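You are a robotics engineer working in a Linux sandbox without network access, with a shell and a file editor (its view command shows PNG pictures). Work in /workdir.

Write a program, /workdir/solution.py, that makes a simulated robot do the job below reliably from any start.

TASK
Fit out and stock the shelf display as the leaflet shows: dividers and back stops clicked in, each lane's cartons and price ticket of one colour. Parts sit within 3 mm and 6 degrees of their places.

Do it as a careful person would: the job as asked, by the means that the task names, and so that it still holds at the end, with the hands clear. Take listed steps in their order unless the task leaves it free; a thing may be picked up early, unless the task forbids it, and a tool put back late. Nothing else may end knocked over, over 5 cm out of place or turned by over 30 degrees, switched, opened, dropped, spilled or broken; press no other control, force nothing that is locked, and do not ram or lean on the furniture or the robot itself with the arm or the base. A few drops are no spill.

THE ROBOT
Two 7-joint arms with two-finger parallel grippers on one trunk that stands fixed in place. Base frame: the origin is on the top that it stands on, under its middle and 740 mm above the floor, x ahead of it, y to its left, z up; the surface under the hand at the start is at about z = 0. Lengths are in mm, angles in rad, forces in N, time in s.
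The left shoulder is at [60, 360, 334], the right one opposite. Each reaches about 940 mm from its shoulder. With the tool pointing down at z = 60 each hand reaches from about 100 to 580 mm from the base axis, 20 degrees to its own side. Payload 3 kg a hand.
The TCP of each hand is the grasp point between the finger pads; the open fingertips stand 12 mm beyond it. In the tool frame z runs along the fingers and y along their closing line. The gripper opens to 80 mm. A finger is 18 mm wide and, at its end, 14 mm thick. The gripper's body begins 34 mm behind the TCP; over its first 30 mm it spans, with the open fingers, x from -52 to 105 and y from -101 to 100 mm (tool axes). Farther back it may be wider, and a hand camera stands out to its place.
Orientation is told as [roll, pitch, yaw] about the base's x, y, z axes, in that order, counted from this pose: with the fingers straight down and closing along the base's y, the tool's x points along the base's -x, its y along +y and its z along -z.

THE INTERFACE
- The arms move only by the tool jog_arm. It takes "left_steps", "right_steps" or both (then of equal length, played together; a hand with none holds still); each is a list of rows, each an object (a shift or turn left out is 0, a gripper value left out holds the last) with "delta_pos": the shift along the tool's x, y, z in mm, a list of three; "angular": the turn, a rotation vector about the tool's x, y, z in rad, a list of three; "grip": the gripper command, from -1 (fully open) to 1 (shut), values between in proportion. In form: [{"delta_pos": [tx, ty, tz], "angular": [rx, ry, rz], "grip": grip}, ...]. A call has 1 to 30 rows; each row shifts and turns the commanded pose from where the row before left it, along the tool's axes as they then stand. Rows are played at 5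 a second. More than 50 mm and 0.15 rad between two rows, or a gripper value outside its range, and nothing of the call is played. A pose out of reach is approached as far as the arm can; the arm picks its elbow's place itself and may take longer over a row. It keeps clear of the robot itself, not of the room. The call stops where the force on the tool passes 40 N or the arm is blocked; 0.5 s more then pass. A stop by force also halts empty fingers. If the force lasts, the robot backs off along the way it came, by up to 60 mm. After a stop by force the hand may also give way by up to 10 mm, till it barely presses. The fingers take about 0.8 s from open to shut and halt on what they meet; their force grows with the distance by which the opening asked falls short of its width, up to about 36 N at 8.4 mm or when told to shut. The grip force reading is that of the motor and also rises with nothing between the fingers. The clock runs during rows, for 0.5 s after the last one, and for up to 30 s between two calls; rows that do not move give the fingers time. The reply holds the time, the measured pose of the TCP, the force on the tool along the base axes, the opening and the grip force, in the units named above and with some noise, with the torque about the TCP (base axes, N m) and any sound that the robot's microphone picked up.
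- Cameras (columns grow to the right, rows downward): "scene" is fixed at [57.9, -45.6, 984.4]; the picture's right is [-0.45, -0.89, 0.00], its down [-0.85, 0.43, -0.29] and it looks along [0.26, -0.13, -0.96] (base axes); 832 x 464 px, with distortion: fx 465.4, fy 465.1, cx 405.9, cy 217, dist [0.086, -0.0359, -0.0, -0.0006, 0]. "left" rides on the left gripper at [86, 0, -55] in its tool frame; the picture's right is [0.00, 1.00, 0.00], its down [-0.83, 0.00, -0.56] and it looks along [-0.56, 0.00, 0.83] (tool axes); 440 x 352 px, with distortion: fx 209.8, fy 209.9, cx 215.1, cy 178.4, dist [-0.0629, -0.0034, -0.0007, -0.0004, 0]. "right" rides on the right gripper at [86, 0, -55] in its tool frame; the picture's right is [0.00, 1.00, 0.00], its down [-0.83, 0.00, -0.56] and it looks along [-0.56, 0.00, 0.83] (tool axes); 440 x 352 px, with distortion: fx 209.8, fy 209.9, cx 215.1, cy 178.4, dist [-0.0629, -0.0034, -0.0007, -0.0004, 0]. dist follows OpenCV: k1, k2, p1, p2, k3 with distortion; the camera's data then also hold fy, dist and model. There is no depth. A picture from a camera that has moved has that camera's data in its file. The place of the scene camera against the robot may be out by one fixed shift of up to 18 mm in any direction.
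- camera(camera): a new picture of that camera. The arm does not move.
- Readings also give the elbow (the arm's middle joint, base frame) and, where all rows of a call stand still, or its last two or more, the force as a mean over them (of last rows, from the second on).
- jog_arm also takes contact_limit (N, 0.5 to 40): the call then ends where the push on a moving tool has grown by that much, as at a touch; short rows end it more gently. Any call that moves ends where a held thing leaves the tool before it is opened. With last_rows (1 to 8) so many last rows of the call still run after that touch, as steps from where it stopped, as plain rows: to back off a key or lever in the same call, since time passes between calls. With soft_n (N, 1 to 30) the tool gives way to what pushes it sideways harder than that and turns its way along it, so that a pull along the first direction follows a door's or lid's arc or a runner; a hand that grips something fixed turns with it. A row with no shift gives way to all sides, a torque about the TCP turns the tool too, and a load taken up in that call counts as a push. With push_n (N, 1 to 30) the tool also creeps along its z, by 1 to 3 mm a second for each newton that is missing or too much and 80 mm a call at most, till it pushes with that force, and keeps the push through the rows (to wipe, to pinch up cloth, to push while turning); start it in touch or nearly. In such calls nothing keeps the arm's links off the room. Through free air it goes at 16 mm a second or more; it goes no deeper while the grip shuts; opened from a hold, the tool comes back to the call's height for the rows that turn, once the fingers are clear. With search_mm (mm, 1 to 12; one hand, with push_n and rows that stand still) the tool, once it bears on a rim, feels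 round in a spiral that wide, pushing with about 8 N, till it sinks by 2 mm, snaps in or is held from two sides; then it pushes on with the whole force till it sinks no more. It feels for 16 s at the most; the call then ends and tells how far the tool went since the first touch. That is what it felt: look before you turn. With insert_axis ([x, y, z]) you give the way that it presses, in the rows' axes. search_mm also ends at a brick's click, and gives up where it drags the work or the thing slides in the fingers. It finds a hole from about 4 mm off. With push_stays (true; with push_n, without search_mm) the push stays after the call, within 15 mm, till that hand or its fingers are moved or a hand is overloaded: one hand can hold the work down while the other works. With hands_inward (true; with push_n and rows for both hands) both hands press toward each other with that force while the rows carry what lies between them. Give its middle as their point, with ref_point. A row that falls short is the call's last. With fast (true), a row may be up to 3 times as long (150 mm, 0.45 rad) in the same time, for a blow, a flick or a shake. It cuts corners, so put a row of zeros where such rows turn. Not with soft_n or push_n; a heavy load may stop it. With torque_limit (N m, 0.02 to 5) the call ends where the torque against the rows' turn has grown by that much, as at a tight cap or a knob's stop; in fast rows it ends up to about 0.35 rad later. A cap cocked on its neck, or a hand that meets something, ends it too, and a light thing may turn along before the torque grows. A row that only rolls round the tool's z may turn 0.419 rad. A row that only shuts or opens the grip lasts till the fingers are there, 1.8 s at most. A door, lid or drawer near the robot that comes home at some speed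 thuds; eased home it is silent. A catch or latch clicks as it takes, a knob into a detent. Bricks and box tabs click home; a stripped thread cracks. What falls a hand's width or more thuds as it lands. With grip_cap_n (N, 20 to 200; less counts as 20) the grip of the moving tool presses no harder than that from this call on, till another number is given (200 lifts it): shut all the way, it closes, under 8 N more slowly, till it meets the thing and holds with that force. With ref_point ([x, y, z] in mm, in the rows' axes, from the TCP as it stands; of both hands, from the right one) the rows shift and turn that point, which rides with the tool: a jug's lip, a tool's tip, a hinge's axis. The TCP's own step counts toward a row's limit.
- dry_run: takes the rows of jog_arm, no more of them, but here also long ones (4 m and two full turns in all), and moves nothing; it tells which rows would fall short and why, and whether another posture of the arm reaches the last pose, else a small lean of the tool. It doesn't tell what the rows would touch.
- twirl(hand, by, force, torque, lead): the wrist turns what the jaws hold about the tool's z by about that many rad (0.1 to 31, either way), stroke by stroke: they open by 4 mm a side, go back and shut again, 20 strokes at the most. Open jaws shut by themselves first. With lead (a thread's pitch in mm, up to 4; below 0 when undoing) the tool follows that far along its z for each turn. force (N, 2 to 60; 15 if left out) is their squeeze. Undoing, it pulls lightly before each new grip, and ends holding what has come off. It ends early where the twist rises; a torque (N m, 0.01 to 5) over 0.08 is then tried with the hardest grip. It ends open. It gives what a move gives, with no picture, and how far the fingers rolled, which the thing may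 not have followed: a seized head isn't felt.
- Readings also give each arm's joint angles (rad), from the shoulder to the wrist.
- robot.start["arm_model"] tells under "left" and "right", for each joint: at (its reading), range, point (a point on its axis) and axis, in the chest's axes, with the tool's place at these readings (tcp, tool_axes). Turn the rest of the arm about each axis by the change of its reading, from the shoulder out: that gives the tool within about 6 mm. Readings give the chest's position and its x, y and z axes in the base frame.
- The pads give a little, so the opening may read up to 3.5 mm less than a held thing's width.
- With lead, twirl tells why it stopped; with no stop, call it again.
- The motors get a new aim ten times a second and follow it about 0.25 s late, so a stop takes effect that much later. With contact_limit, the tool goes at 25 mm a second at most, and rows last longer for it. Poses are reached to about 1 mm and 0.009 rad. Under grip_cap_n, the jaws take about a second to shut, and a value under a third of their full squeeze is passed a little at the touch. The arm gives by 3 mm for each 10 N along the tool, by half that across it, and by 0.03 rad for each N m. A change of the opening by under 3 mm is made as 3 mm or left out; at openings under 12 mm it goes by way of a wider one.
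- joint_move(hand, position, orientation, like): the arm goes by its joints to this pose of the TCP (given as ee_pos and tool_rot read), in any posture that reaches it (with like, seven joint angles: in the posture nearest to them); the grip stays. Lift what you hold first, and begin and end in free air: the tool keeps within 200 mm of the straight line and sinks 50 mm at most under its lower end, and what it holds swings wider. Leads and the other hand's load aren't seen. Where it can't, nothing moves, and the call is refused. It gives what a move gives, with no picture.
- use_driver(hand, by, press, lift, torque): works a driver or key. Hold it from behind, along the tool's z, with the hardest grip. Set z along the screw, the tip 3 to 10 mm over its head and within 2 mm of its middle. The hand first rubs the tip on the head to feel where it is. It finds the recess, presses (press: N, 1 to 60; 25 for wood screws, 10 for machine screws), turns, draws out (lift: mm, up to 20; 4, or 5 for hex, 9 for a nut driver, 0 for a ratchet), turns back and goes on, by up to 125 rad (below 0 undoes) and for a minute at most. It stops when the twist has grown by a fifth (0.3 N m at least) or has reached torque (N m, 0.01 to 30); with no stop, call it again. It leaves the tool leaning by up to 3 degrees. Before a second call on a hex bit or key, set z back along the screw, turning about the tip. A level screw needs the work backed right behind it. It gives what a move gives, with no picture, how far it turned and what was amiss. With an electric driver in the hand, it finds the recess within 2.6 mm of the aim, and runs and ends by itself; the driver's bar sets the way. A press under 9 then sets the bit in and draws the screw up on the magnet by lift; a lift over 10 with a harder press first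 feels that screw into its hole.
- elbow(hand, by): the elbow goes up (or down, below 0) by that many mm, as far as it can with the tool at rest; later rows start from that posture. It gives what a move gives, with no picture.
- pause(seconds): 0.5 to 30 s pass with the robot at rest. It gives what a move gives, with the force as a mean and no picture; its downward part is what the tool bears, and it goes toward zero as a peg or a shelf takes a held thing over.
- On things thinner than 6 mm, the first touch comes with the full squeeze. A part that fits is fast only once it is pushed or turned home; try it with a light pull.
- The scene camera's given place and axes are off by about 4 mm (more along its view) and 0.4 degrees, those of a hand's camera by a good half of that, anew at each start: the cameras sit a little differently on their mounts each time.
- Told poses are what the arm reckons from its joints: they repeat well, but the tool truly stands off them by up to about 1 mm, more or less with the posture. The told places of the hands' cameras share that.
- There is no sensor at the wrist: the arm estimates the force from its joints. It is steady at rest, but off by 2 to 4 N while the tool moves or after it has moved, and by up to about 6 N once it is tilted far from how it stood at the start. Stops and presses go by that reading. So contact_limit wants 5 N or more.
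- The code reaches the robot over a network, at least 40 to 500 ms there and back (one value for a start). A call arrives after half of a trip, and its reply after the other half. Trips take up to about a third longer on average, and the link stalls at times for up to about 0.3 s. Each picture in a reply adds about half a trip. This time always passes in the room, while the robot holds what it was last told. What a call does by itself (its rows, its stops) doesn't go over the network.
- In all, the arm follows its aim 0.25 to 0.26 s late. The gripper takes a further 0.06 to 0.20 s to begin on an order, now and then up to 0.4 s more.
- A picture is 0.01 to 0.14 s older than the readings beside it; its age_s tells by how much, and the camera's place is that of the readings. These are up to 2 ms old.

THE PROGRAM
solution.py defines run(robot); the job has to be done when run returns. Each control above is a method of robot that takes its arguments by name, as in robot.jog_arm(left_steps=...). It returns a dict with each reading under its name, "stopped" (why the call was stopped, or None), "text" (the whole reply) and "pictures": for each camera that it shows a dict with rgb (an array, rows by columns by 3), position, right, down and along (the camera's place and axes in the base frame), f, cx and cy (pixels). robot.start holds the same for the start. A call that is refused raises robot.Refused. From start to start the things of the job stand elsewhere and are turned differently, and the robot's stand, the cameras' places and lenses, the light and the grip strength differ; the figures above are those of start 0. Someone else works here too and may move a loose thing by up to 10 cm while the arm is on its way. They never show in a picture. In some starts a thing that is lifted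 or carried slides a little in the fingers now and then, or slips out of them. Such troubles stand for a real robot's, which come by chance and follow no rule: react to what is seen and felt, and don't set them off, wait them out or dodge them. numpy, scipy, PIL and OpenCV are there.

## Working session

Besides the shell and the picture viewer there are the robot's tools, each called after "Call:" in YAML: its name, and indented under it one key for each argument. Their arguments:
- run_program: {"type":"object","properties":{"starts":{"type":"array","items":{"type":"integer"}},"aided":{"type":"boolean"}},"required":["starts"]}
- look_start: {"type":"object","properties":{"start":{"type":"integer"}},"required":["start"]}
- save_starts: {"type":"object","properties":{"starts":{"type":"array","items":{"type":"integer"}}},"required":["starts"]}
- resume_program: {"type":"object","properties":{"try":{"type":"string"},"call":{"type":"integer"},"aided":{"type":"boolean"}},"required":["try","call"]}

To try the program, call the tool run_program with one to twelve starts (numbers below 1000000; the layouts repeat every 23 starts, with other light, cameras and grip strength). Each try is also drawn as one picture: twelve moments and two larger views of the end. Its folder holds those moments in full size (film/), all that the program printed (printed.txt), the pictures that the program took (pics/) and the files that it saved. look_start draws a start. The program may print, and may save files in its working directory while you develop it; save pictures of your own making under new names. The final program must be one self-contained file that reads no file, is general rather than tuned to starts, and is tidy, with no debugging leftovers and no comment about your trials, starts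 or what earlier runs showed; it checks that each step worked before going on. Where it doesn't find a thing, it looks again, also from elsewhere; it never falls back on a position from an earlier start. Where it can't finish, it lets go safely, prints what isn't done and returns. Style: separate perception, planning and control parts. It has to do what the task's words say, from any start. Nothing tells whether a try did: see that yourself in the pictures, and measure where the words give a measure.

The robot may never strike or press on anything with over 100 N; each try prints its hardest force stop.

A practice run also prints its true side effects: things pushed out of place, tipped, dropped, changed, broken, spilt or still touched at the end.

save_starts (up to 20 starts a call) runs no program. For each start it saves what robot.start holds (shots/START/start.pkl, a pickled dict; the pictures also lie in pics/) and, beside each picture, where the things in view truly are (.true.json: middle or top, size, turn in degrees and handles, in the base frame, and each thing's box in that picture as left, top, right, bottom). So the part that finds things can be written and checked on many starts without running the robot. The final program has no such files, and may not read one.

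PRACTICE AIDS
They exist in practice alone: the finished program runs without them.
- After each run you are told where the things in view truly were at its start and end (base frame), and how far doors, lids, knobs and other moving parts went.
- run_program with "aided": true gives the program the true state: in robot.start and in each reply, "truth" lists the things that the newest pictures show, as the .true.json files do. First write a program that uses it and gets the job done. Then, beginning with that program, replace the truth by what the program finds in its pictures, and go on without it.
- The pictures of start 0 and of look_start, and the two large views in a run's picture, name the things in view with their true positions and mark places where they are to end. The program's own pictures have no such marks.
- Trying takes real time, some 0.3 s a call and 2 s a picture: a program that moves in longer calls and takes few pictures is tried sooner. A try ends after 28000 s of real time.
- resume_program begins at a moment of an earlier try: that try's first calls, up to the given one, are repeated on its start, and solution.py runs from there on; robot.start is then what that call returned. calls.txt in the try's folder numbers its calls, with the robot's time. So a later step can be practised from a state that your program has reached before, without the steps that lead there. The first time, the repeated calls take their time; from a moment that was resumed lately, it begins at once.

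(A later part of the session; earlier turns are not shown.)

```bash
cd /workdir; python3 - <<'E'
import json,glob,pickle
for s in range(23):
    seen={}
    d=pickle.load(open(f'/workdir/shots/{s}/start.pkl','rb'))
    for c in ('scene','left','right'):
        for t in json.load(open(f'/workdir/shots/{s}/pics/000_{c}.true.json'))['things']:
            seen[(t['name'],tuple(t['centre']))]=t
    out=f"{s:2d} L{[int(x) for x in d['left_ee_pos']]} R{[int(x) for x in d['right_ee_pos']]} cam{[int(x) for x in d['pictures']['scene']['position']]} "
    names=set(k[0] for k in seen)
    for n in ('display base','display header','front fence','lane divider'):
        ts=[seen[k] for k in sorted(seen) if k[0]==n]
        if ts: out+=f" | {n.split()[1]} {[int(x) for x in ts[0]['centre'][:2]]} {ts[0]['yaw']:.0f}"
    print(out)
    print('      ',[(k[0][:3],int(k[1][0]),int(k[1][1]),int(k[1][2]),int(seen[k]['yaw'])) for k in sorted(seen) if 'carton' in k[0]], [n for n in names if 'carton' not in n and n not in ('display base','display header','front fence','lane divider','price ticket')])
E
python3 -c "
import numpy, scipy, cv2, sys; print(sys.version, numpy.__version__, scipy.__version__, cv2.__version__)"; pip list 2>/dev/null
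```

```text
 0 L[611, -107, 249] R[344, -436, 342] cam[57, -45, 984]  | base [256, -172] -176 | header [448, 77] -104 | fence [263, -477] -90 | divider [303, 136] -104
       [('cis', 454, -392, 40, -86), ('cis', 468, -310, 40, -168), ('des', 422, -501, 40, 96), ('des', 535, -321, 40, -102), ('dra', 201, -559, 40, -70), ('dra', 428, -224, 40, 7)] []
 1 L[550, -101, 289] R[412, -560, 296] cam[103, -159, 1024]  | base [350, -154] 178 | header [445, 100] -93 | fence [212, -511] -102 | divider [291, 132] -93
       [('cis', 405, -402, 40, -90), ('cis', 449, -301, 40, -85), ('des', 466, -528, 40, 89), ('des', 469, -419, 40, -93), ('dra', 384, -327, 40, -78), ('dra', 401, -476, 40, -140)] []
 2 L[552, -89, 316] R[694, -359, 240] cam[-137, 319, 770]  | base [305, -140] -90 | header [386, 161] -87 | fence [252, -461] -92 | divider [228, 222] -87
       [('cis', 404, -384, 40, -172), ('cis', 441, -315, 40, 176), ('des', 191, -566, 40, 161), ('des', 551, -387, 40, -96), ('dra', 103, -233, 40, 90), ('dra', 538, -499, 40, -13)] []
 3 L[484, -24, 305] R[319, -459, 341] cam[23, -49, 1033]  | base [328, -41] -19 | header [428, 253] -85 | fence [222, -231] -87 | divider [267, 307] -85
       [('cis', 402, -239, 40, -75), ('cis', 410, -320, 40, -120), ('des', 525, -303, 40, -62), ('des', 547, -380, 40, -105), ('dra', 128, -53, 40, 53), ('dra', 261, -516, 40, -4)] []
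 4 L[610, -52, 254] R[69, -780, 251] cam[76, -590, 1048]  | base [357, -345] 13 | header [446, -40] -86 | fence [159, -679] -103 | divider [286, 17] -86
       [('cis', 413, -648, 40, -101), ('cis', 495, -536, 40, -79), ('des', 403, -752, 40, -125), ('des', 538, -618, 40, -121), ('dra', 346, -673, 40, 77), ('dra', 407, -516, 40, -83)] []
 5 L[609, -32, 253] R[386, -490, 320] cam[43, -48, 1097]  | base [219, -160] 87 | header [361, 165] -86 | fence [230, -508] -91 | divider [201, 222] -86
       [('cis', 376, -8, 40, 27), ('cis', 430, -302, 40, -116), ('des', 402, -562, 40, -78), ('des', 411, -482, 40, -90), ('dra', 458, -34, 40, -113), ('dra', 593, -528, 40, 19)] []
 6 L[528, -25, 313] R[464, -486, 320] cam[58, 50, 1048]  | base [305, -140] -90 | header [390, 154] -92 | fence [266, -314] -87 | divider [234, 137] -92
       [('cis', 461, -148, 40, 168), ('cis', 465, -366, 40, -108), ('des', 551, -402, 40, -69), ('dra', 453, -591, 40, 147), ('dra', 460, -273, 40, -88)] []
 7 L[552, -93, 323] R[352, -427, 272] cam[-199, 250, 825]  | base [305, -140] -90 | header [381, 165] -82 | fence [250, -332] -89 | divider [218, 213] -82
       [('cis', 393, -348, 40, 99), ('cis', 477, -262, 40, 110), ('des', 446, -533, 40, 143), ('des', 506, -326, 40, 177), ('dra', 139, -162, 40, -104), ('dra', 459, -457, 40, 71)] []
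 8 L[517, -3, 300] R[356, -433, 331] cam[104, -13, 1002]  | base [305, -240] -90 | header [369, 24] -85 | fence [211, -439] -86 | divider [209, 79] -85
       [('cis', 393, -410, 40, -59), ('cis', 472, -473, 40, -119), ('des', 544, -505, 40, -124), ('des', 590, -404, 40, -70), ('dra', 80, -203, 40, 99), ('dra', 272, -666, 40, -3)] []
 9 L[553, -81, 262] R[69, -779, 249] cam[-103, -45, 876]  | base [305, -340] -90 | header [393, -43] -90 | fence [156, -530] -77 | divider [238, -19] -90
       [('cis', 471, -514, 40, -145), ('cis', 482, -607, 40, -94), ('des', 418, -787, 40, -89), ('des', 551, -569, 40, -103), ('dra', 342, -534, 40, -152), ('dra', 569, -745, 40, -147)] []
10 L[555, -72, 299] R[66, -667, 329] cam[73, -246, 1053]  | base [335, -244] 4 | header [460, -5] -88 | fence [257, -574] -90 | divider [303, 59] -88
       [('cis', 416, -557, 40, 124), ('cis', 463, -420, 40, -33), ('des', 81, -513, 40, 52), ('des', 588, -497, 40, 54), ('dra', 393, -427, 40, 77), ('dra', 420, -676, 40, 2)] []
11 L[614, -23, 340] R[453, -507, 276] cam[93, 129, 1057]  | base [305, -140] -90 | header [323, 175] -71 | fence [275, -472] -91 | divider [154, 191] -71
       [('cis', 405, -402, 40, -90), ('cis', 474, -253, 40, -115), ('des', 467, -395, 40, -76), ('des', 612, -508, 40, 17), ('dra', 411, -586, 40, -124), ('dra', 464, -75, 40, 23)] []
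12 L[626, 29, 323] R[693, -360, 240] cam[101, -49, 1042]  | base [368, -45] 78 | header [453, 219] -100 | fence [263, -377] -90 | divider [304, 269] -100
       [('cis', 409, -370, 40, 101), ('cis', 464, -219, 40, -36), ('des', 149, -443, 40, -49), ('des', 574, -279, 40, -77), ('dra', 152, -82, 40, 5), ('dra', 380, -461, 40, 39)] []
13 L[553, -85, 308] R[419, -451, 348] cam[102, -150, 1061]  | base [246, -144] 168 | header [363, 103] -110 | fence [254, -340] -87 | divider [226, 179] -110
       [('cis', 468, -128, 40, 132), ('cis', 505, -397, 40, -56), ('des', 313, -586, 40, 123), ('des', 593, -335, 40, -75), ('dra', 438, -500, 40, -24), ('dra', 459, -229, 40, -52)] []
14 L[609, 51, 259] R[379, -445, 252] cam[54, 104, 1041]  | base [248, -21] 10 | header [407, 286] -74 | fence [265, -370] -91 | divider [239, 311] -74
       [('cis', 411, -278, 40, -118), ('cis', 490, -219, 40, -84), ('des', 388, -491, 40, 118), ('des', 507, -308, 40, -78), ('dra', 417, 59, 40, -76), ('dra', 522, -395, 40, -56)] []
15 L[517, -33, 303] R[69, -779, 253] cam[92, -315, 1092]  | base [305, -340] -90 | header [322, -103] -89 | fence [188, -699] -93 | divider [166, -36] -89
       [('cis', 460, -619, 40, -117), ('cis', 464, -410, 40, 65), ('des', 447, -520, 40, -65), ('des', 542, -755, 40, -2), ('dra', 349, -543, 40, -106), ('dra', 374, -797, 40, 95)] []
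16 L[613, -9, 306] R[447, -449, 321] cam[102, -56, 1045]  | base [209, -35] 163 | header [399, 257] -80 | fence [230, -386] -97 | divider [234, 298] -80
       [('cis', 404, -159, 40, -27), ('cis', 421, -281, 40, 29), ('des', 251, -488, 40, -155), ('des', 554, -292, 40, -106), ('dra', 406, -398, 40, 11), ('dra', 408, 0, 40, 122)] []
17 L[553, -84, 325] R[69, -780, 272] cam[-100, -55, 884]  | base [295, -324] -12 | header [464, -56] -86 | fence [167, -658] -106 | divider [305, 3] -86
       [('cis', 370, -665, 40, -61), ('cis', 425, -577, 40, -95), ('des', 561, -581, 40, -61), ('des', 617, -747, 40, -150), ('dra', 364, -525, 40, -68), ('dra', 444, -729, 40, -21)] []
18 L[590, -31, 300] R[440, -506, 332] cam[46, -11, 1019]  | base [242, -75] 90 | header [454, 169] -96 | fence [242, -394] -95 | divider [303, 209] -96
       [('cis', 401, -344, 40, 20), ('cis', 467, -224, 40, -106), ('des', 227, -540, 40, -77), ('des', 402, -241, 40, -63), ('dra', 333, -523, 40, 14), ('dra', 418, -104, 40, -109)] []
19 L[585, -77, 317] R[456, -510, 347] cam[97, -98, 1049]  | base [305, -140] -90 | header [324, 100] -109 | fence [263, -477] -90 | divider [185, 172] -109
       [('cis', 414, -342, 40, -90), ('cis', 455, -114, 40, -22), ('des', 100, -503, 40, -55), ('des', 475, -331, 40, -62), ('dra', 129, -194, 40, -40), ('dra', 458, -490, 40, -72)] []
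20 L[640, -90, 251] R[68, -779, 284] cam[-101, -48, 879]  | base [284, -405] 179 | header [355, -173] -105 | fence [137, -723] -117 | divider [211, -110] -105
       [('cis', 399, -593, 40, 91), ('cis', 447, -669, 40, -58), ('des', 309, -880, 40, 73), ('des', 573, -684, 40, -116), ('dra', 440, -489, 40, -86), ('dra', 491, -822, 40, 114)] []
21 L[482, -55, 238] R[419, -476, 290] cam[169, 643, 623]  | base [349, -158] -93 | header [324, 168] -69 | fence [263, -477] -90 | divider [154, 176] -69
       [('cis', 406, -427, 40, -82), ('cis', 505, -322, 40, -86), ('des', 345, -570, 40, 169), ('des', 480, -418, 40, -110), ('dra', 402, -325, 40, -87), ('dra', 519, -506, 40, -55)] []
22 L[539, -57, 345] R[694, -360, 240] cam[-89, 8, 875]  | base [305, -40] -90 | header [384, 254] -85 | fence [216, -361] -90 | divider [223, 309] -85
       [('cis', 400, -342, 40, -110), ('cis', 492, -236, 40, -93), ('des', 369, -204, 40, -78), ('des', 560, -306, 40, -90), ('dra', 161, 7, 40, 122), ('dra', 470, -411, 40, 166)] []
3.13.15 (main, Aug  5 2026, 12:25:43) [GCC 15.3.0] 2.3.5 1.16.1 4.12.0
```

```bash
mkdir -p /workdir/dev; cd /workdir; cat > dev/probe_lib.py <<'E'
import numpy as np, pickle
from scipy.spatial.transform import Rotation as Rot
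R0=np.diag([-1.,1,-1])
def rmat(rpy): return Rot.from_euler('xyz',rpy).as_matrix()@R0
def rpy(R): return Rot.from_matrix(R@R0).as_euler('xyz')
CAM_P=np.array([86.,0,-55]); CAM_A=np.array([-0.562,0,0.827])
class Rob:
    def __init__(s,robot):
        s.r=robot; s.last=robot.start; s.shots=[]
    def pose(s,h): return np.array(s.last[h+'_ee_pos']), rmat(s.last[h+'_tool_rot'])
    def rows(s,p0,Ra,p1,Rb,step=45.,ang=0.14,n=None):
        rv=Rot.from_matrix(Ra.T@Rb).as_rotvec()
        n=n or max(1,int(np.ceil(max(np.linalg.norm(p1-p0)/step,np.linalg.norm(rv)/ang))))
        out=[];R=Ra
        for i in range(n):
            out.append({'delta_pos':(R.T@(p1-p0)/n).tolist(),'angular':(rv/n).tolist()})
            R=R@Rot.from_rotvec(rv/n).as_matrix()
        return out
    def jog(s,h,rows,**k):
        for i in range(0,len(rows),30):
            s.last=s.r.jog_arm(**{h+'_steps':rows[i:i+30]},**k)
            if s.last['stopped']: print('STOP',s.last['stopped']); break
        return s.last
    def go(s,h,p,R=None,step=45.,**k):
        p0,Ra=s.pose(h); p=np.array(p,float)
        if R is None: R=Ra
        s.jog(h,s.rows(p0,Ra,p,R,step),**k)
        p1,R1=s.pose(h)
        print(h,'go',np.round(p,1),'err',np.round(p1-p,1),np.round(Rot.from_matrix(R1@R.T).as_rotvec(),3),'F',s.last[h+'_force'],'t',s.last['t'],'q',s.last[h+'_joint angles'])
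    def grip(s,h,g,**k):
        s.jog(h,[{'grip':g}],**k); print(h,'grip',g,s.last[h+'_finger_gap'],s.last[h+'_gripper_force'])
    def shot(s,c,tag=''):
        s.last=s.r.camera(camera=c); d=dict(s.last['pictures'][c]); d['tag']=tag; d['cam']=c; d['truth']=s.last.get('truth')
        d['read']={k:v for k,v in s.last.items() if k not in('pictures','truth')}
        s.shots.append(d); return d
    def look(s,h,target,dist,yaw,tilt=0.0,tag=''):
        # tilt: angle of the optical axis from straight down (0.597 = tool vertical)
        R=Rot.from_euler('z',yaw).as_matrix()@Rot.from_euler('y',0.597-tilt).as_matrix()@R0
        cam=np.array(target,float)-dist*(R@CAM_A)
        s.go(h,cam-R@CAM_P,R); return s.shot(h,tag)
    def save(s,name='shots.pkl'): pickle.dump(s.shots,open(name,'wb'))
E
cat dev/probe_lib.py > solution.py; cat >> solution.py <<'E'
def run(robot):
    b=Rob(robot)
    try:
        b.go('left',[480,-80,300]); 
        r=b.last; print(r.keys(), r['text'], list(r.get('pictures',{})))
        b.look('left',[610,-80,70],260,0,0.7,'leaf')
        b.go('left',[400,250,330],rmat([0,0,0]))
        b.shot('scene')
        b.look('right',[256,-172,10],260,0,0.0,'base')
        b.look('right',[256,-172,10],180,0,0.0,'base')
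        b.look('right',[270,-400,10],220,0,0.0,'tray')
        b.look('right',[270,-400,10],220,0,0.6,'tray')
        b.look('left',[330,80,10],300,0,0.0,'rack')
        b.look('left',[330,80,10],300,0,0.6,'rack')
        print(b.last['text'])
    finally:
        b.save()
E
```

```text
(no output)
```

Call:
run_program:
  starts: [0]
  aided: true

```text
start 0: the program crashed; ended at 4 s after 3 calls; force stops 0; side effects: none; picture: runs/004_start0/film.png
truly, at the start (base frame, mm): display base middle [256.0, -172.0, 14.0], turned -176.0 degrees; front fence middle [263.0, -327.0, 27.0], turned -90.0 degrees; price ticket middle [215.0, -402.0, 23.0], turned -90.0 degrees; descaler carton middle [422.0, -501.0, 40.0], turned 96.0 degrees; descaler carton middle [535.0, -321.0, 40.0], turned -102.0 degrees; front fence middle [263.0, -402.0, 27.0], turned -90.0 degrees; price ticket middle [215.0, -477.0, 23.0], turned -90.0 degrees; drain cleaner carton middle [428.0, -224.0, 40.0], turned 7.0 degrees; drain cleaner carton middle [201.0, -559.0, 40.0], turned -70.0 degrees; front fence middle [263.0, -477.0, 27.0], turned -90.0 degrees; price ticket middle [215.0, -327.0, 23.0], turned -90.0 degrees; cistern block carton middle [454.0, -392.0, 40.0], turned -86.0 degrees; cistern block carton middle [468.0, -310.0, 40.0], turned -168.0 degrees; display header middle [448.0, 77.0, 71.0], turned -104.0 degrees; lane divider middle [314.0, 180.0, 33.0], turned -104.0 degrees; lane divider middle [303.0, 136.0, 33.0], turned -104.0 degrees
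truly, at the end (base frame, mm): display base middle [256.0, -172.0, 14.0], turned -176.0 degrees; front fence middle [263.0, -327.0, 27.0], turned -90.0 degrees; price ticket middle [215.0, -402.0, 23.0], turned -90.0 degrees; descaler carton middle [422.0, -501.0, 40.0], turned 96.0 degrees; descaler carton middle [535.0, -321.0, 40.0], turned -102.0 degrees; front fence middle [263.0, -402.0, 27.0], turned -90.0 degrees; price ticket middle [215.0, -477.0, 23.0], turned -90.0 degrees; drain cleaner carton middle [428.0, -224.0, 40.0], turned 7.0 degrees; drain cleaner carton middle [201.0, -559.0, 40.0], turned -70.0 degrees; front fence middle [263.0, -477.0, 27.0], turned -90.0 degrees; price ticket middle [215.0, -327.0, 23.0], turned -90.0 degrees; cistern block carton middle [454.0, -392.0, 40.0], turned -86.0 degrees; cistern block carton middle [468.0, -310.0, 40.0], turned -168.0 degrees; display header middle [448.0, 77.0, 71.0], turned -104.0 degrees; lane divider middle [314.0, 180.0, 33.0], turned -104.0 degrees; lane divider middle [303.0, 136.0, 33.0], turned -104.0 degrees
left go [480. -80. 300.] err [ 0.5 -0.7 -0.5] [0. 0. 0.] F [0.0, -0.1, -0.3] t 2.2 q [0.716, 0.213, 0.101, 1.878, -0.024, 1.052, 0.827]
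dict_keys(['stopped', 'text', 't', 'left_ee_pos', 'left_tool_rot', 'left_force', 'left_torque', 'left_finger_gap', 'left_gripper_force', 'left_joint angles', 'left_elbow', 'right_ee_pos', 'right_tool_rot', 'right_force', 'right_torque', 'right_finger_gap', 'right_gripper_force', 'right_joint angles', 'right_elbow', "left joints allow a turn about the tool's z of", 'chest position', 'chest axes', 'truth', 'pictures']) t: 2.2
left_ee_pos: [480.5, -80.7, 299.5]
left_tool_rot: [0.0, 0.0, 0.001]
left_force: [0.0, -0.1, -0.3]
left_torque: [0.03, 0.05, 0.03]
left_finger_gap: 80.1
left_gripper_force: 0.1
left_joint angles: [0.716, 0.213, 0.101, 1.878, -0.024, 1.052, 0.827]
left_elbow: [166.3, 256.9, 626.1]
right_ee_pos: [344.8, -436.7, 342.9]
right_tool_rot: [0.002, 0.0, 0.0]
right_force: [0.1, -0.4, 0.1]
right_torque: [0.02, 0.04, 0.0]
right_finger_gap: 80.1
right_gripper_force: 0.0
right_joint angles: [-0.206, -0.846, -0.051, 2.77, -0.04, 1.22, -0.227]
right_elbow: [-118.8, -326.9, 605.1]
left joints allow a turn about the tool's z of: [4.538, -1.222]
chest position: [-0.0, -0.0, 333.9]
chest axes: [[1.0, 0.0, 0.0], [0.0, 1.0, 0.0], [0.0, 0.0, 1.0]] []
left go [533.7 -80.  223. ] err [-0.2  0.1  0.5] [0.002 0.    0.002] F [-1.5, -1.2, 0.5] t 4.2 q [0.707, 0.374, 0.059, 1.871, -0.127, 0.829, 0.846]
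Traceback (most recent call last):
  File "solution.py", line 48, in run
    b.go('left',[400,250,330],rmat([0,0,0]))
    ~~~~^^^^^^^^^^^^^^^^^^^^^^^^^^^^^^^^^^^^
  File "solution.py", line 25, in go
    p0,Ra=s.pose(h); p=np.array(p,float)
          ~~~~~~^^^
  File "solution.py", line 10, in pose
    def pose(s,h): return np.array(s.last[h+'_ee_pos']), rmat(s.last[h+'_tool_rot'])
                                   ~~~~~~^^^^^^^^^^^^^
KeyError: 'left_ee_pos'
```

```bash
cd /workdir; python3 - <<'E'
s=open('dev/probe_lib.py').read()
s=s.replace("""s.last=s.r.camera(camera=c); d=dict(s.last['pictures'][c]); d['tag']=tag; d['cam']=c; d['truth']=s.last.get('truth')""","""r=s.r.camera(camera=c); d=dict(r['pictures'][c]); d['tag']=tag; d['cam']=c; d['truth']=r.get('truth'); d['text']=r['text']""")
open('dev/probe_lib.py','w').write(s)
E
cat dev/probe_lib.py > solution.py; cat >> solution.py <<'E'
def run(robot):
    b=Rob(robot)
    try:
        b.go('left',[480,-80,300]); 
        b.look('left',[610,-80,70],260,0,0.7,'leaf')
        b.go('left',[400,250,330],rmat([0,0,0]))
        b.shot('scene')
        b.look('right',[256,-172,10],260,0,0.0,'base')
        b.look('right',[256,-172,10],180,0,0.0,'base')
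        b.look('right',[270,-400,10],220,0,0.0,'tray')
        b.look('right',[270,-400,10],220,0,0.6,'tray')
        b.look('left',[330,80,10],300,0,0.0,'rack')
        d=b.look('left',[330,80,10],300,0,0.6,'rack')
        print(d['text'])
    finally:
        b.save()
E
ls runs/004_start0 runs/004_start0/*; cat runs/004_start0/calls.txt
```

```text
runs/004_start0/calls.txt
runs/004_start0/film.png
runs/004_start0/printed.txt
runs/004_start0/shots.pkl
runs/004_start0/solution.py

runs/004_start0:
calls.txt
film
film.png
pics
printed.txt
shots.pkl
solution.py

runs/004_start0/film:
00_0s.png
01_0s.png
02_0s.png
03_0s.png
04_0s.png
05_0s.png
06_4s.png
07_4s.png
08_4s.png
09_4s.png
10_4s.png
11_4s.png

runs/004_start0/pics:
000_left.json
000_left.png
000_right.json
000_right.png
000_scene.json
000_scene.png
003_left.json
003_left.png
1 2.2 s jog_arm
2 4.2 s jog_arm
3 4.3 s camera
```

Call:
run_program:
  starts: [0]
  aided: true

```text
start 0: the program ran to its end; ended at 19 s after 17 calls; force stops 0; side effects: none; picture: runs/005_start0/film.png
truly, at the start (base frame, mm): display base middle [256.0, -172.0, 14.0], turned -176.0 degrees; front fence middle [263.0, -327.0, 27.0], turned -90.0 degrees; price ticket middle [215.0, -402.0, 23.0], turned -90.0 degrees; descaler carton middle [422.0, -501.0, 40.0], turned 96.0 degrees; descaler carton middle [535.0, -321.0, 40.0], turned -102.0 degrees; front fence middle [263.0, -402.0, 27.0], turned -90.0 degrees; price ticket middle [215.0, -477.0, 23.0], turned -90.0 degrees; drain cleaner carton middle [428.0, -224.0, 40.0], turned 7.0 degrees; drain cleaner carton middle [201.0, -559.0, 40.0], turned -70.0 degrees; front fence middle [263.0, -477.0, 27.0], turned -90.0 degrees; price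 ticket middle [215.0, -327.0, 23.0], turned -90.0 degrees; cistern block carton middle [454.0, -392.0, 40.0], turned -86.0 degrees; cistern block carton middle [468.0, -310.0, 40.0], turned -168.0 degrees; display header middle [448.0, 77.0, 71.0], turned -104.0 degrees; lane divider middle [314.0, 180.0, 33.0], turned -104.0 degrees; lane divider middle [303.0, 136.0, 33.0], turned -104.0 degrees
truly, at the end (base frame, mm): display base middle [256.0, -172.0, 14.0], turned -176.0 degrees; front fence middle [263.0, -327.0, 27.0], turned -90.0 degrees; price ticket middle [215.0, -402.0, 23.0], turned -90.0 degrees; descaler carton middle [422.0, -501.0, 40.0], turned 96.0 degrees; descaler carton middle [535.0, -321.0, 40.0], turned -102.0 degrees; front fence middle [263.0, -402.0, 27.0], turned -90.0 degrees; price ticket middle [215.0, -477.0, 23.0], turned -90.0 degrees; drain cleaner carton middle [428.0, -224.0, 40.0], turned 7.0 degrees; drain cleaner carton middle [201.0, -559.0, 40.0], turned -70.0 degrees; front fence middle [263.0, -477.0, 27.0], turned -90.0 degrees; price ticket middle [215.0, -327.0, 23.0], turned -90.0 degrees; cistern block carton middle [454.0, -392.0, 40.0], turned -86.0 degrees; cistern block carton middle [468.0, -310.0, 40.0], turned -168.0 degrees; display header middle [448.0, 77.0, 71.0], turned -104.0 degrees; lane divider middle [314.0, 180.0, 33.0], turned -104.0 degrees; lane divider middle [303.0, 136.0, 33.0], turned -104.0 degrees
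left go [480. -80. 300.] err [ 0.2 -1.  -0.4] [-0.     0.002 -0.   ] F [0.4, -0.1, -1.2] t 2.2 q [0.716, 0.213, 0.101, 1.878, -0.024, 1.052, 0.827]
left go [533.7 -80.  223. ] err [0.2 0.3 0.5] [-0.002 -0.004 -0.   ] F [-1.6, -1.4, 0.2] t 4.2 q [0.707, 0.372, 0.059, 1.874, -0.129, 0.82, 0.846]
left go [400. 250. 330.] err [ 0.9 -0.5  0.4] [ 0.002  0.002 -0.   ] F [-0.9, -1.8, 0.3] t 7.6 q [0.482, -0.599, -0.155, 2.642, -0.099, 1.096, 0.4]
right go [ 296.2 -172.   176.1] err [-0.9  0.6  0.1] [-0.004  0.005  0.005] F [0.0, 1.5, -1.9] t 10.1 q [0.136, -0.154, 0.387, 2.66, 0.354, 1.196, 0.272]
right go [ 296.2 -172.    96.1] err [ 1.   0.2 -0.1] [ 0.007  0.002 -0.005] F [0.4, 0.0, -0.5] t 11.3 q [0.134, 0.094, 0.389, 2.679, 0.33, 0.927, 0.26]
right go [ 310.2 -400.   136.1] err [-1.2 -0.4  0.9] [-0.003 -0.007 -0.001] F [1.2, 2.1, -1.8] t 13.6 q [-0.187, -0.133, 0.07, 2.786, -0.066, 1.077, -0.068]
right go [ 232.  -400.   136.8] err [47.6  0.1 -0.4] [-0.003  0.359 -0.001] F [-0.3, 0.4, -0.3] t 15.2 q [-0.017, -0.398, -0.159, 3.032, -0.155, 0.864, -0.031]
left go [370.2  80.  216.1] err [-0.3  0.5 -0. ] [ 0.     0.005 -0.002] F [-3.3, -2.6, -0.8] t 17.2 q [0.663, 0.07, -0.07, 2.279, 0.335, 1.326, 0.417]
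left go [246.8  80.  202.9] err [ 0.1 -0.5  0.4] [ 0.    -0.011  0.   ] F [0.9, -1.5, -0.9] t 19.1 q [0.805, -0.445, 0.211, 2.894, 0.126, 0.681, 0.899]
taken
```

```bash
cd /workdir; cat > dev/view.py <<'E'
import pickle,numpy as np,cv2,sys
def mont(ims,cols,scale=2,rot=True,out='/tmp/v.png',gain=1.0):
    o=[]
    for im in ims:
        if rot: im=im[::-1,::-1]
        im=np.clip(im.astype(float)*gain,0,255).astype(np.uint8)
        o.append(cv2.resize(im,None,fx=scale,fy=scale,interpolation=cv2.INTER_CUBIC))
    while len(o)%cols: o.append(np.zeros_like(o[0]))
    m=np.vstack([np.hstack(o[i:i+cols]) for i in range(0,len(o),cols)])
    cv2.imwrite(out,m[:,:,::-1])
if __name__=='__main__':
    S=pickle.load(open(sys.argv[1],'rb'))
    idx=eval(sys.argv[2]); cols=int(sys.argv[3]); sc=float(sys.argv[4]); gain=float(sys.argv[5]) if len(sys.argv)>5 else 1
    mont([S[i]['rgb'] for i in idx],cols,sc,out=sys.argv[6] if len(sys.argv)>6 else '/tmp/v.png',gain=gain)
E
python3 dev/view.py runs/005_start0/shots.pkl "[0]" 1 3.5 1.4 /tmp/v0.png;python3 dev/view.py runs/005_start0/shots.pkl "[2,3,4,5]" 2 2 1.4; python3 - <<'E'
import pickle
S=pickle.load(open('/workdir/runs/005_start0/shots.pkl','rb'))
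for i in (3,4,6):
    print(i)
    T=S[i]['truth']
    print(T if not isinstance(T,list) else '\n'.join(str(t) for t in T))
E
```

```text
3
{'name': 'display base', 'centre': [256.0, -172.0, 14.0], 'size': [226.0, 196.0, 27.0], 'yaw': -176.0, 'tilt': 0, 'foot_top_z': [0.0, 27.0]}
{'name': 'front fence', 'centre': [263.0, -327.0, 27.0], 'size': [44.0, 3.0, 38.0], 'yaw': -90.0, 'tilt': 0, 'foot_top_z': [8.0, 46.0]}
{'name': 'price ticket', 'centre': [215.0, -402.0, 23.0], 'size': [48.0, 3.0, 30.0], 'yaw': -90.0, 'tilt': 0, 'foot_top_z': [8.0, 38.0]}
{'name': 'descaler carton', 'centre': [422.0, -501.0, 40.0], 'size': [50.0, 34.0, 80.0], 'yaw': 96.0, 'tilt': 0, 'foot_top_z': [0.0, 80.0]}
{'name': 'descaler carton', 'centre': [535.0, -321.0, 40.0], 'size': [50.0, 34.0, 80.0], 'yaw': -102.0, 'tilt': 0, 'foot_top_z': [0.0, 80.0]}
{'name': 'front fence', 'centre': [263.0, -402.0, 27.0], 'size': [44.0, 3.0, 38.0], 'yaw': -90.0, 'tilt': 0, 'foot_top_z': [8.0, 46.0]}
{'name': 'price ticket', 'centre': [215.0, -477.0, 23.0], 'size': [48.0, 3.0, 30.0], 'yaw': -90.0, 'tilt': 0, 'foot_top_z': [8.0, 38.0]}
{'name': 'drain cleaner carton', 'centre': [428.0, -224.0, 40.0], 'size': [50.0, 34.0, 80.0], 'yaw': 7.0, 'tilt': 0, 'foot_top_z': [0.0, 80.0]}
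{'name': 'drain cleaner carton', 'centre': [201.0, -559.0, 40.0], 'size': [50.0, 34.0, 80.0], 'yaw': -70.0, 'tilt': 0, 'foot_top_z': [0.0, 80.0]}
{'name': 'front fence', 'centre': [263.0, -477.0, 27.0], 'size': [44.0, 3.0, 38.0], 'yaw': -90.0, 'tilt': 0, 'foot_top_z': [8.0, 46.0]}
{'name': 'price ticket', 'centre': [215.0, -327.0, 23.0], 'size': [48.0, 3.0, 30.0], 'yaw': -90.0, 'tilt': 0, 'foot_top_z': [8.0, 38.0]}
{'name': 'cistern block carton', 'centre': [454.0, -392.0, 40.0], 'size': [50.0, 34.0, 80.0], 'yaw': -86.0, 'tilt': 0, 'foot_top_z': [0.0, 80.0]}
{'name': 'cistern block carton', 'centre': [468.0, -310.0, 40.0], 'size': [50.0, 34.0, 80.0], 'yaw': -168.0, 'tilt': 0, 'foot_top_z': [0.0, 80.0]}
{'name': 'display header', 'centre': [448.0, 77.0, 71.0], 'size': [200.0, 4.0, 125.0], 'yaw': -104.0, 'tilt': 0, 'foot_top_z': [8.0, 133.0]}
{'name': 'lane divider', 'centre': [314.0, 180.0, 33.0], 'size': [7.0, 140.0, 50.0], 'yaw': -104.0, 'tilt': 0, 'foot_top_z': [8.0, 58.0]}
{'name': 'lane divider', 'centre': [303.0, 136.0, 33.0], 'size': [7.0, 140.0, 50.0], 'yaw': -104.0, 'tilt': 0, 'foot_top_z': [8.0, 58.0]}
4
{'name': 'display base', 'centre': [256.0, -172.0, 14.0], 'size': [226.0, 196.0, 27.0], 'yaw': -176.0, 'tilt': 0, 'foot_top_z': [0.0, 27.0]}
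{'name': 'front fence', 'centre': [263.0, -327.0, 27.0], 'size': [44.0, 3.0, 38.0], 'yaw': -90.0, 'tilt': 0, 'foot_top_z': [8.0, 46.0]}
{'name': 'price ticket', 'centre': [215.0, -402.0, 23.0], 'size': [48.0, 3.0, 30.0], 'yaw': -90.0, 'tilt': 0, 'foot_top_z': [8.0, 38.0]}
{'name': 'descaler carton', 'centre': [422.0, -501.0, 40.0], 'size': [50.0, 34.0, 80.0], 'yaw': 96.0, 'tilt': 0, 'foot_top_z': [0.0, 80.0]}
{'name': 'descaler carton', 'centre': [535.0, -321.0, 40.0], 'size': [50.0, 34.0, 80.0], 'yaw': -102.0, 'tilt': 0, 'foot_top_z': [0.0, 80.0]}
{'name': 'front fence', 'centre': [263.0, -402.0, 27.0], 'size': [44.0, 3.0, 38.0], 'yaw': -90.0, 'tilt': 0, 'foot_top_z': [8.0, 46.0]}
{'name': 'price ticket', 'centre': [215.0, -477.0, 23.0], 'size': [48.0, 3.0, 30.0], 'yaw': -90.0, 'tilt': 0, 'foot_top_z': [8.0, 38.0]}
{'name': 'drain cleaner carton', 'centre': [428.0, -224.0, 40.0], 'size': [50.0, 34.0, 80.0], 'yaw': 7.0, 'tilt': 0, 'foot_top_z': [0.0, 80.0]}
{'name': 'drain cleaner carton', 'centre': [201.0, -559.0, 40.0], 'size': [50.0, 34.0, 80.0], 'yaw': -70.0, 'tilt': 0, 'foot_top_z': [0.0, 80.0]}
{'name': 'front fence', 'centre': [263.0, -477.0, 27.0], 'size': [44.0, 3.0, 38.0], 'yaw': -90.0, 'tilt': 0, 'foot_top_z': [8.0, 46.0]}
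{'name': 'price ticket', 'centre': [215.0, -327.0, 23.0], 'size': [48.0, 3.0, 30.0], 'yaw': -90.0, 'tilt': 0, 'foot_top_z': [8.0, 38.0]}
{'name': 'cistern block carton', 'centre': [454.0, -392.0, 40.0], 'size': [50.0, 34.0, 80.0], 'yaw': -86.0, 'tilt': 0, 'foot_top_z': [0.0, 80.0]}
{'name': 'cistern block carton', 'centre': [468.0, -310.0, 40.0], 'size': [50.0, 34.0, 80.0], 'yaw': -168.0, 'tilt': 0, 'foot_top_z': [0.0, 80.0]}
{'name': 'display header', 'centre': [448.0, 77.0, 71.0], 'size': [200.0, 4.0, 125.0], 'yaw': -104.0, 'tilt': 0, 'foot_top_z': [8.0, 133.0]}
{'name': 'lane divider', 'centre': [314.0, 180.0, 33.0], 'size': [7.0, 140.0, 50.0], 'yaw': -104.0, 'tilt': 0, 'foot_top_z': [8.0, 58.0]}
{'name': 'lane divider', 'centre': [303.0, 136.0, 33.0], 'size': [7.0, 140.0, 50.0], 'yaw': -104.0, 'tilt': 0, 'foot_top_z': [8.0, 58.0]}
6
{'name': 'display base', 'centre': [256.0, -172.0, 14.0], 'size': [226.0, 196.0, 27.0], 'yaw': -176.0, 'tilt': 0, 'foot_top_z': [0.0, 27.0]}
{'name': 'front fence', 'centre': [263.0, -327.0, 27.0], 'size': [44.0, 3.0, 38.0], 'yaw': -90.0, 'tilt': 0, 'foot_top_z': [8.0, 46.0]}
{'name': 'price ticket', 'centre': [215.0, -402.0, 23.0], 'size': [48.0, 3.0, 30.0], 'yaw': -90.0, 'tilt': 0, 'foot_top_z': [8.0, 38.0]}
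{'name': 'descaler carton', 'centre': [422.0, -501.0, 40.0], 'size': [50.0, 34.0, 80.0], 'yaw': 96.0, 'tilt': 0, 'foot_top_z': [0.0, 80.0]}
{'name': 'descaler carton', 'centre': [535.0, -321.0, 40.0], 'size': [50.0, 34.0, 80.0], 'yaw': -102.0, 'tilt': 0, 'foot_top_z': [0.0, 80.0]}
{'name': 'front fence', 'centre': [263.0, -402.0, 27.0], 'size': [44.0, 3.0, 38.0], 'yaw': -90.0, 'tilt': 0, 'foot_top_z': [8.0, 46.0]}
{'name': 'price ticket', 'centre': [215.0, -477.0, 23.0], 'size': [48.0, 3.0, 30.0], 'yaw': -90.0, 'tilt': 0, 'foot_top_z': [8.0, 38.0]}
{'name': 'drain cleaner carton', 'centre': [428.0, -224.0, 40.0], 'size': [50.0, 34.0, 80.0], 'yaw': 7.0, 'tilt': 0, 'foot_top_z': [0.0, 80.0]}
{'name': 'drain cleaner carton', 'centre': [201.0, -559.0, 40.0], 'size': [50.0, 34.0, 80.0], 'yaw': -70.0, 'tilt': 0, 'foot_top_z': [0.0, 80.0]}
{'name': 'front fence', 'centre': [263.0, -477.0, 27.0], 'size': [44.0, 3.0, 38.0], 'yaw': -90.0, 'tilt': 0, 'foot_top_z': [8.0, 46.0]}
{'name': 'price ticket', 'centre': [215.0, -327.0, 23.0], 'size': [48.0, 3.0, 30.0], 'yaw': -90.0, 'tilt': 0, 'foot_top_z': [8.0, 38.0]}
{'name': 'cistern block carton', 'centre': [454.0, -392.0, 40.0], 'size': [50.0, 34.0, 80.0], 'yaw': -86.0, 'tilt': 0, 'foot_top_z': [0.0, 80.0]}
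{'name': 'cistern block carton', 'centre': [468.0, -310.0, 40.0], 'size': [50.0, 34.0, 80.0], 'yaw': -168.0, 'tilt': 0, 'foot_top_z': [0.0, 80.0]}
{'name': 'display header', 'centre': [448.0, 77.0, 71.0], 'size': [200.0, 4.0, 125.0], 'yaw': -104.0, 'tilt': 0, 'foot_top_z': [8.0, 133.0]}
{'name': 'lane divider', 'centre': [314.0, 180.0, 33.0], 'size': [7.0, 140.0, 50.0], 'yaw': -104.0, 'tilt': 0, 'foot_top_z': [8.0, 58.0]}
{'name': 'lane divider', 'centre': [303.0, 136.0, 33.0], 'size': [7.0, 140.0, 50.0], 'yaw': -104.0, 'tilt': 0, 'foot_top_z': [8.0, 58.0]}
```

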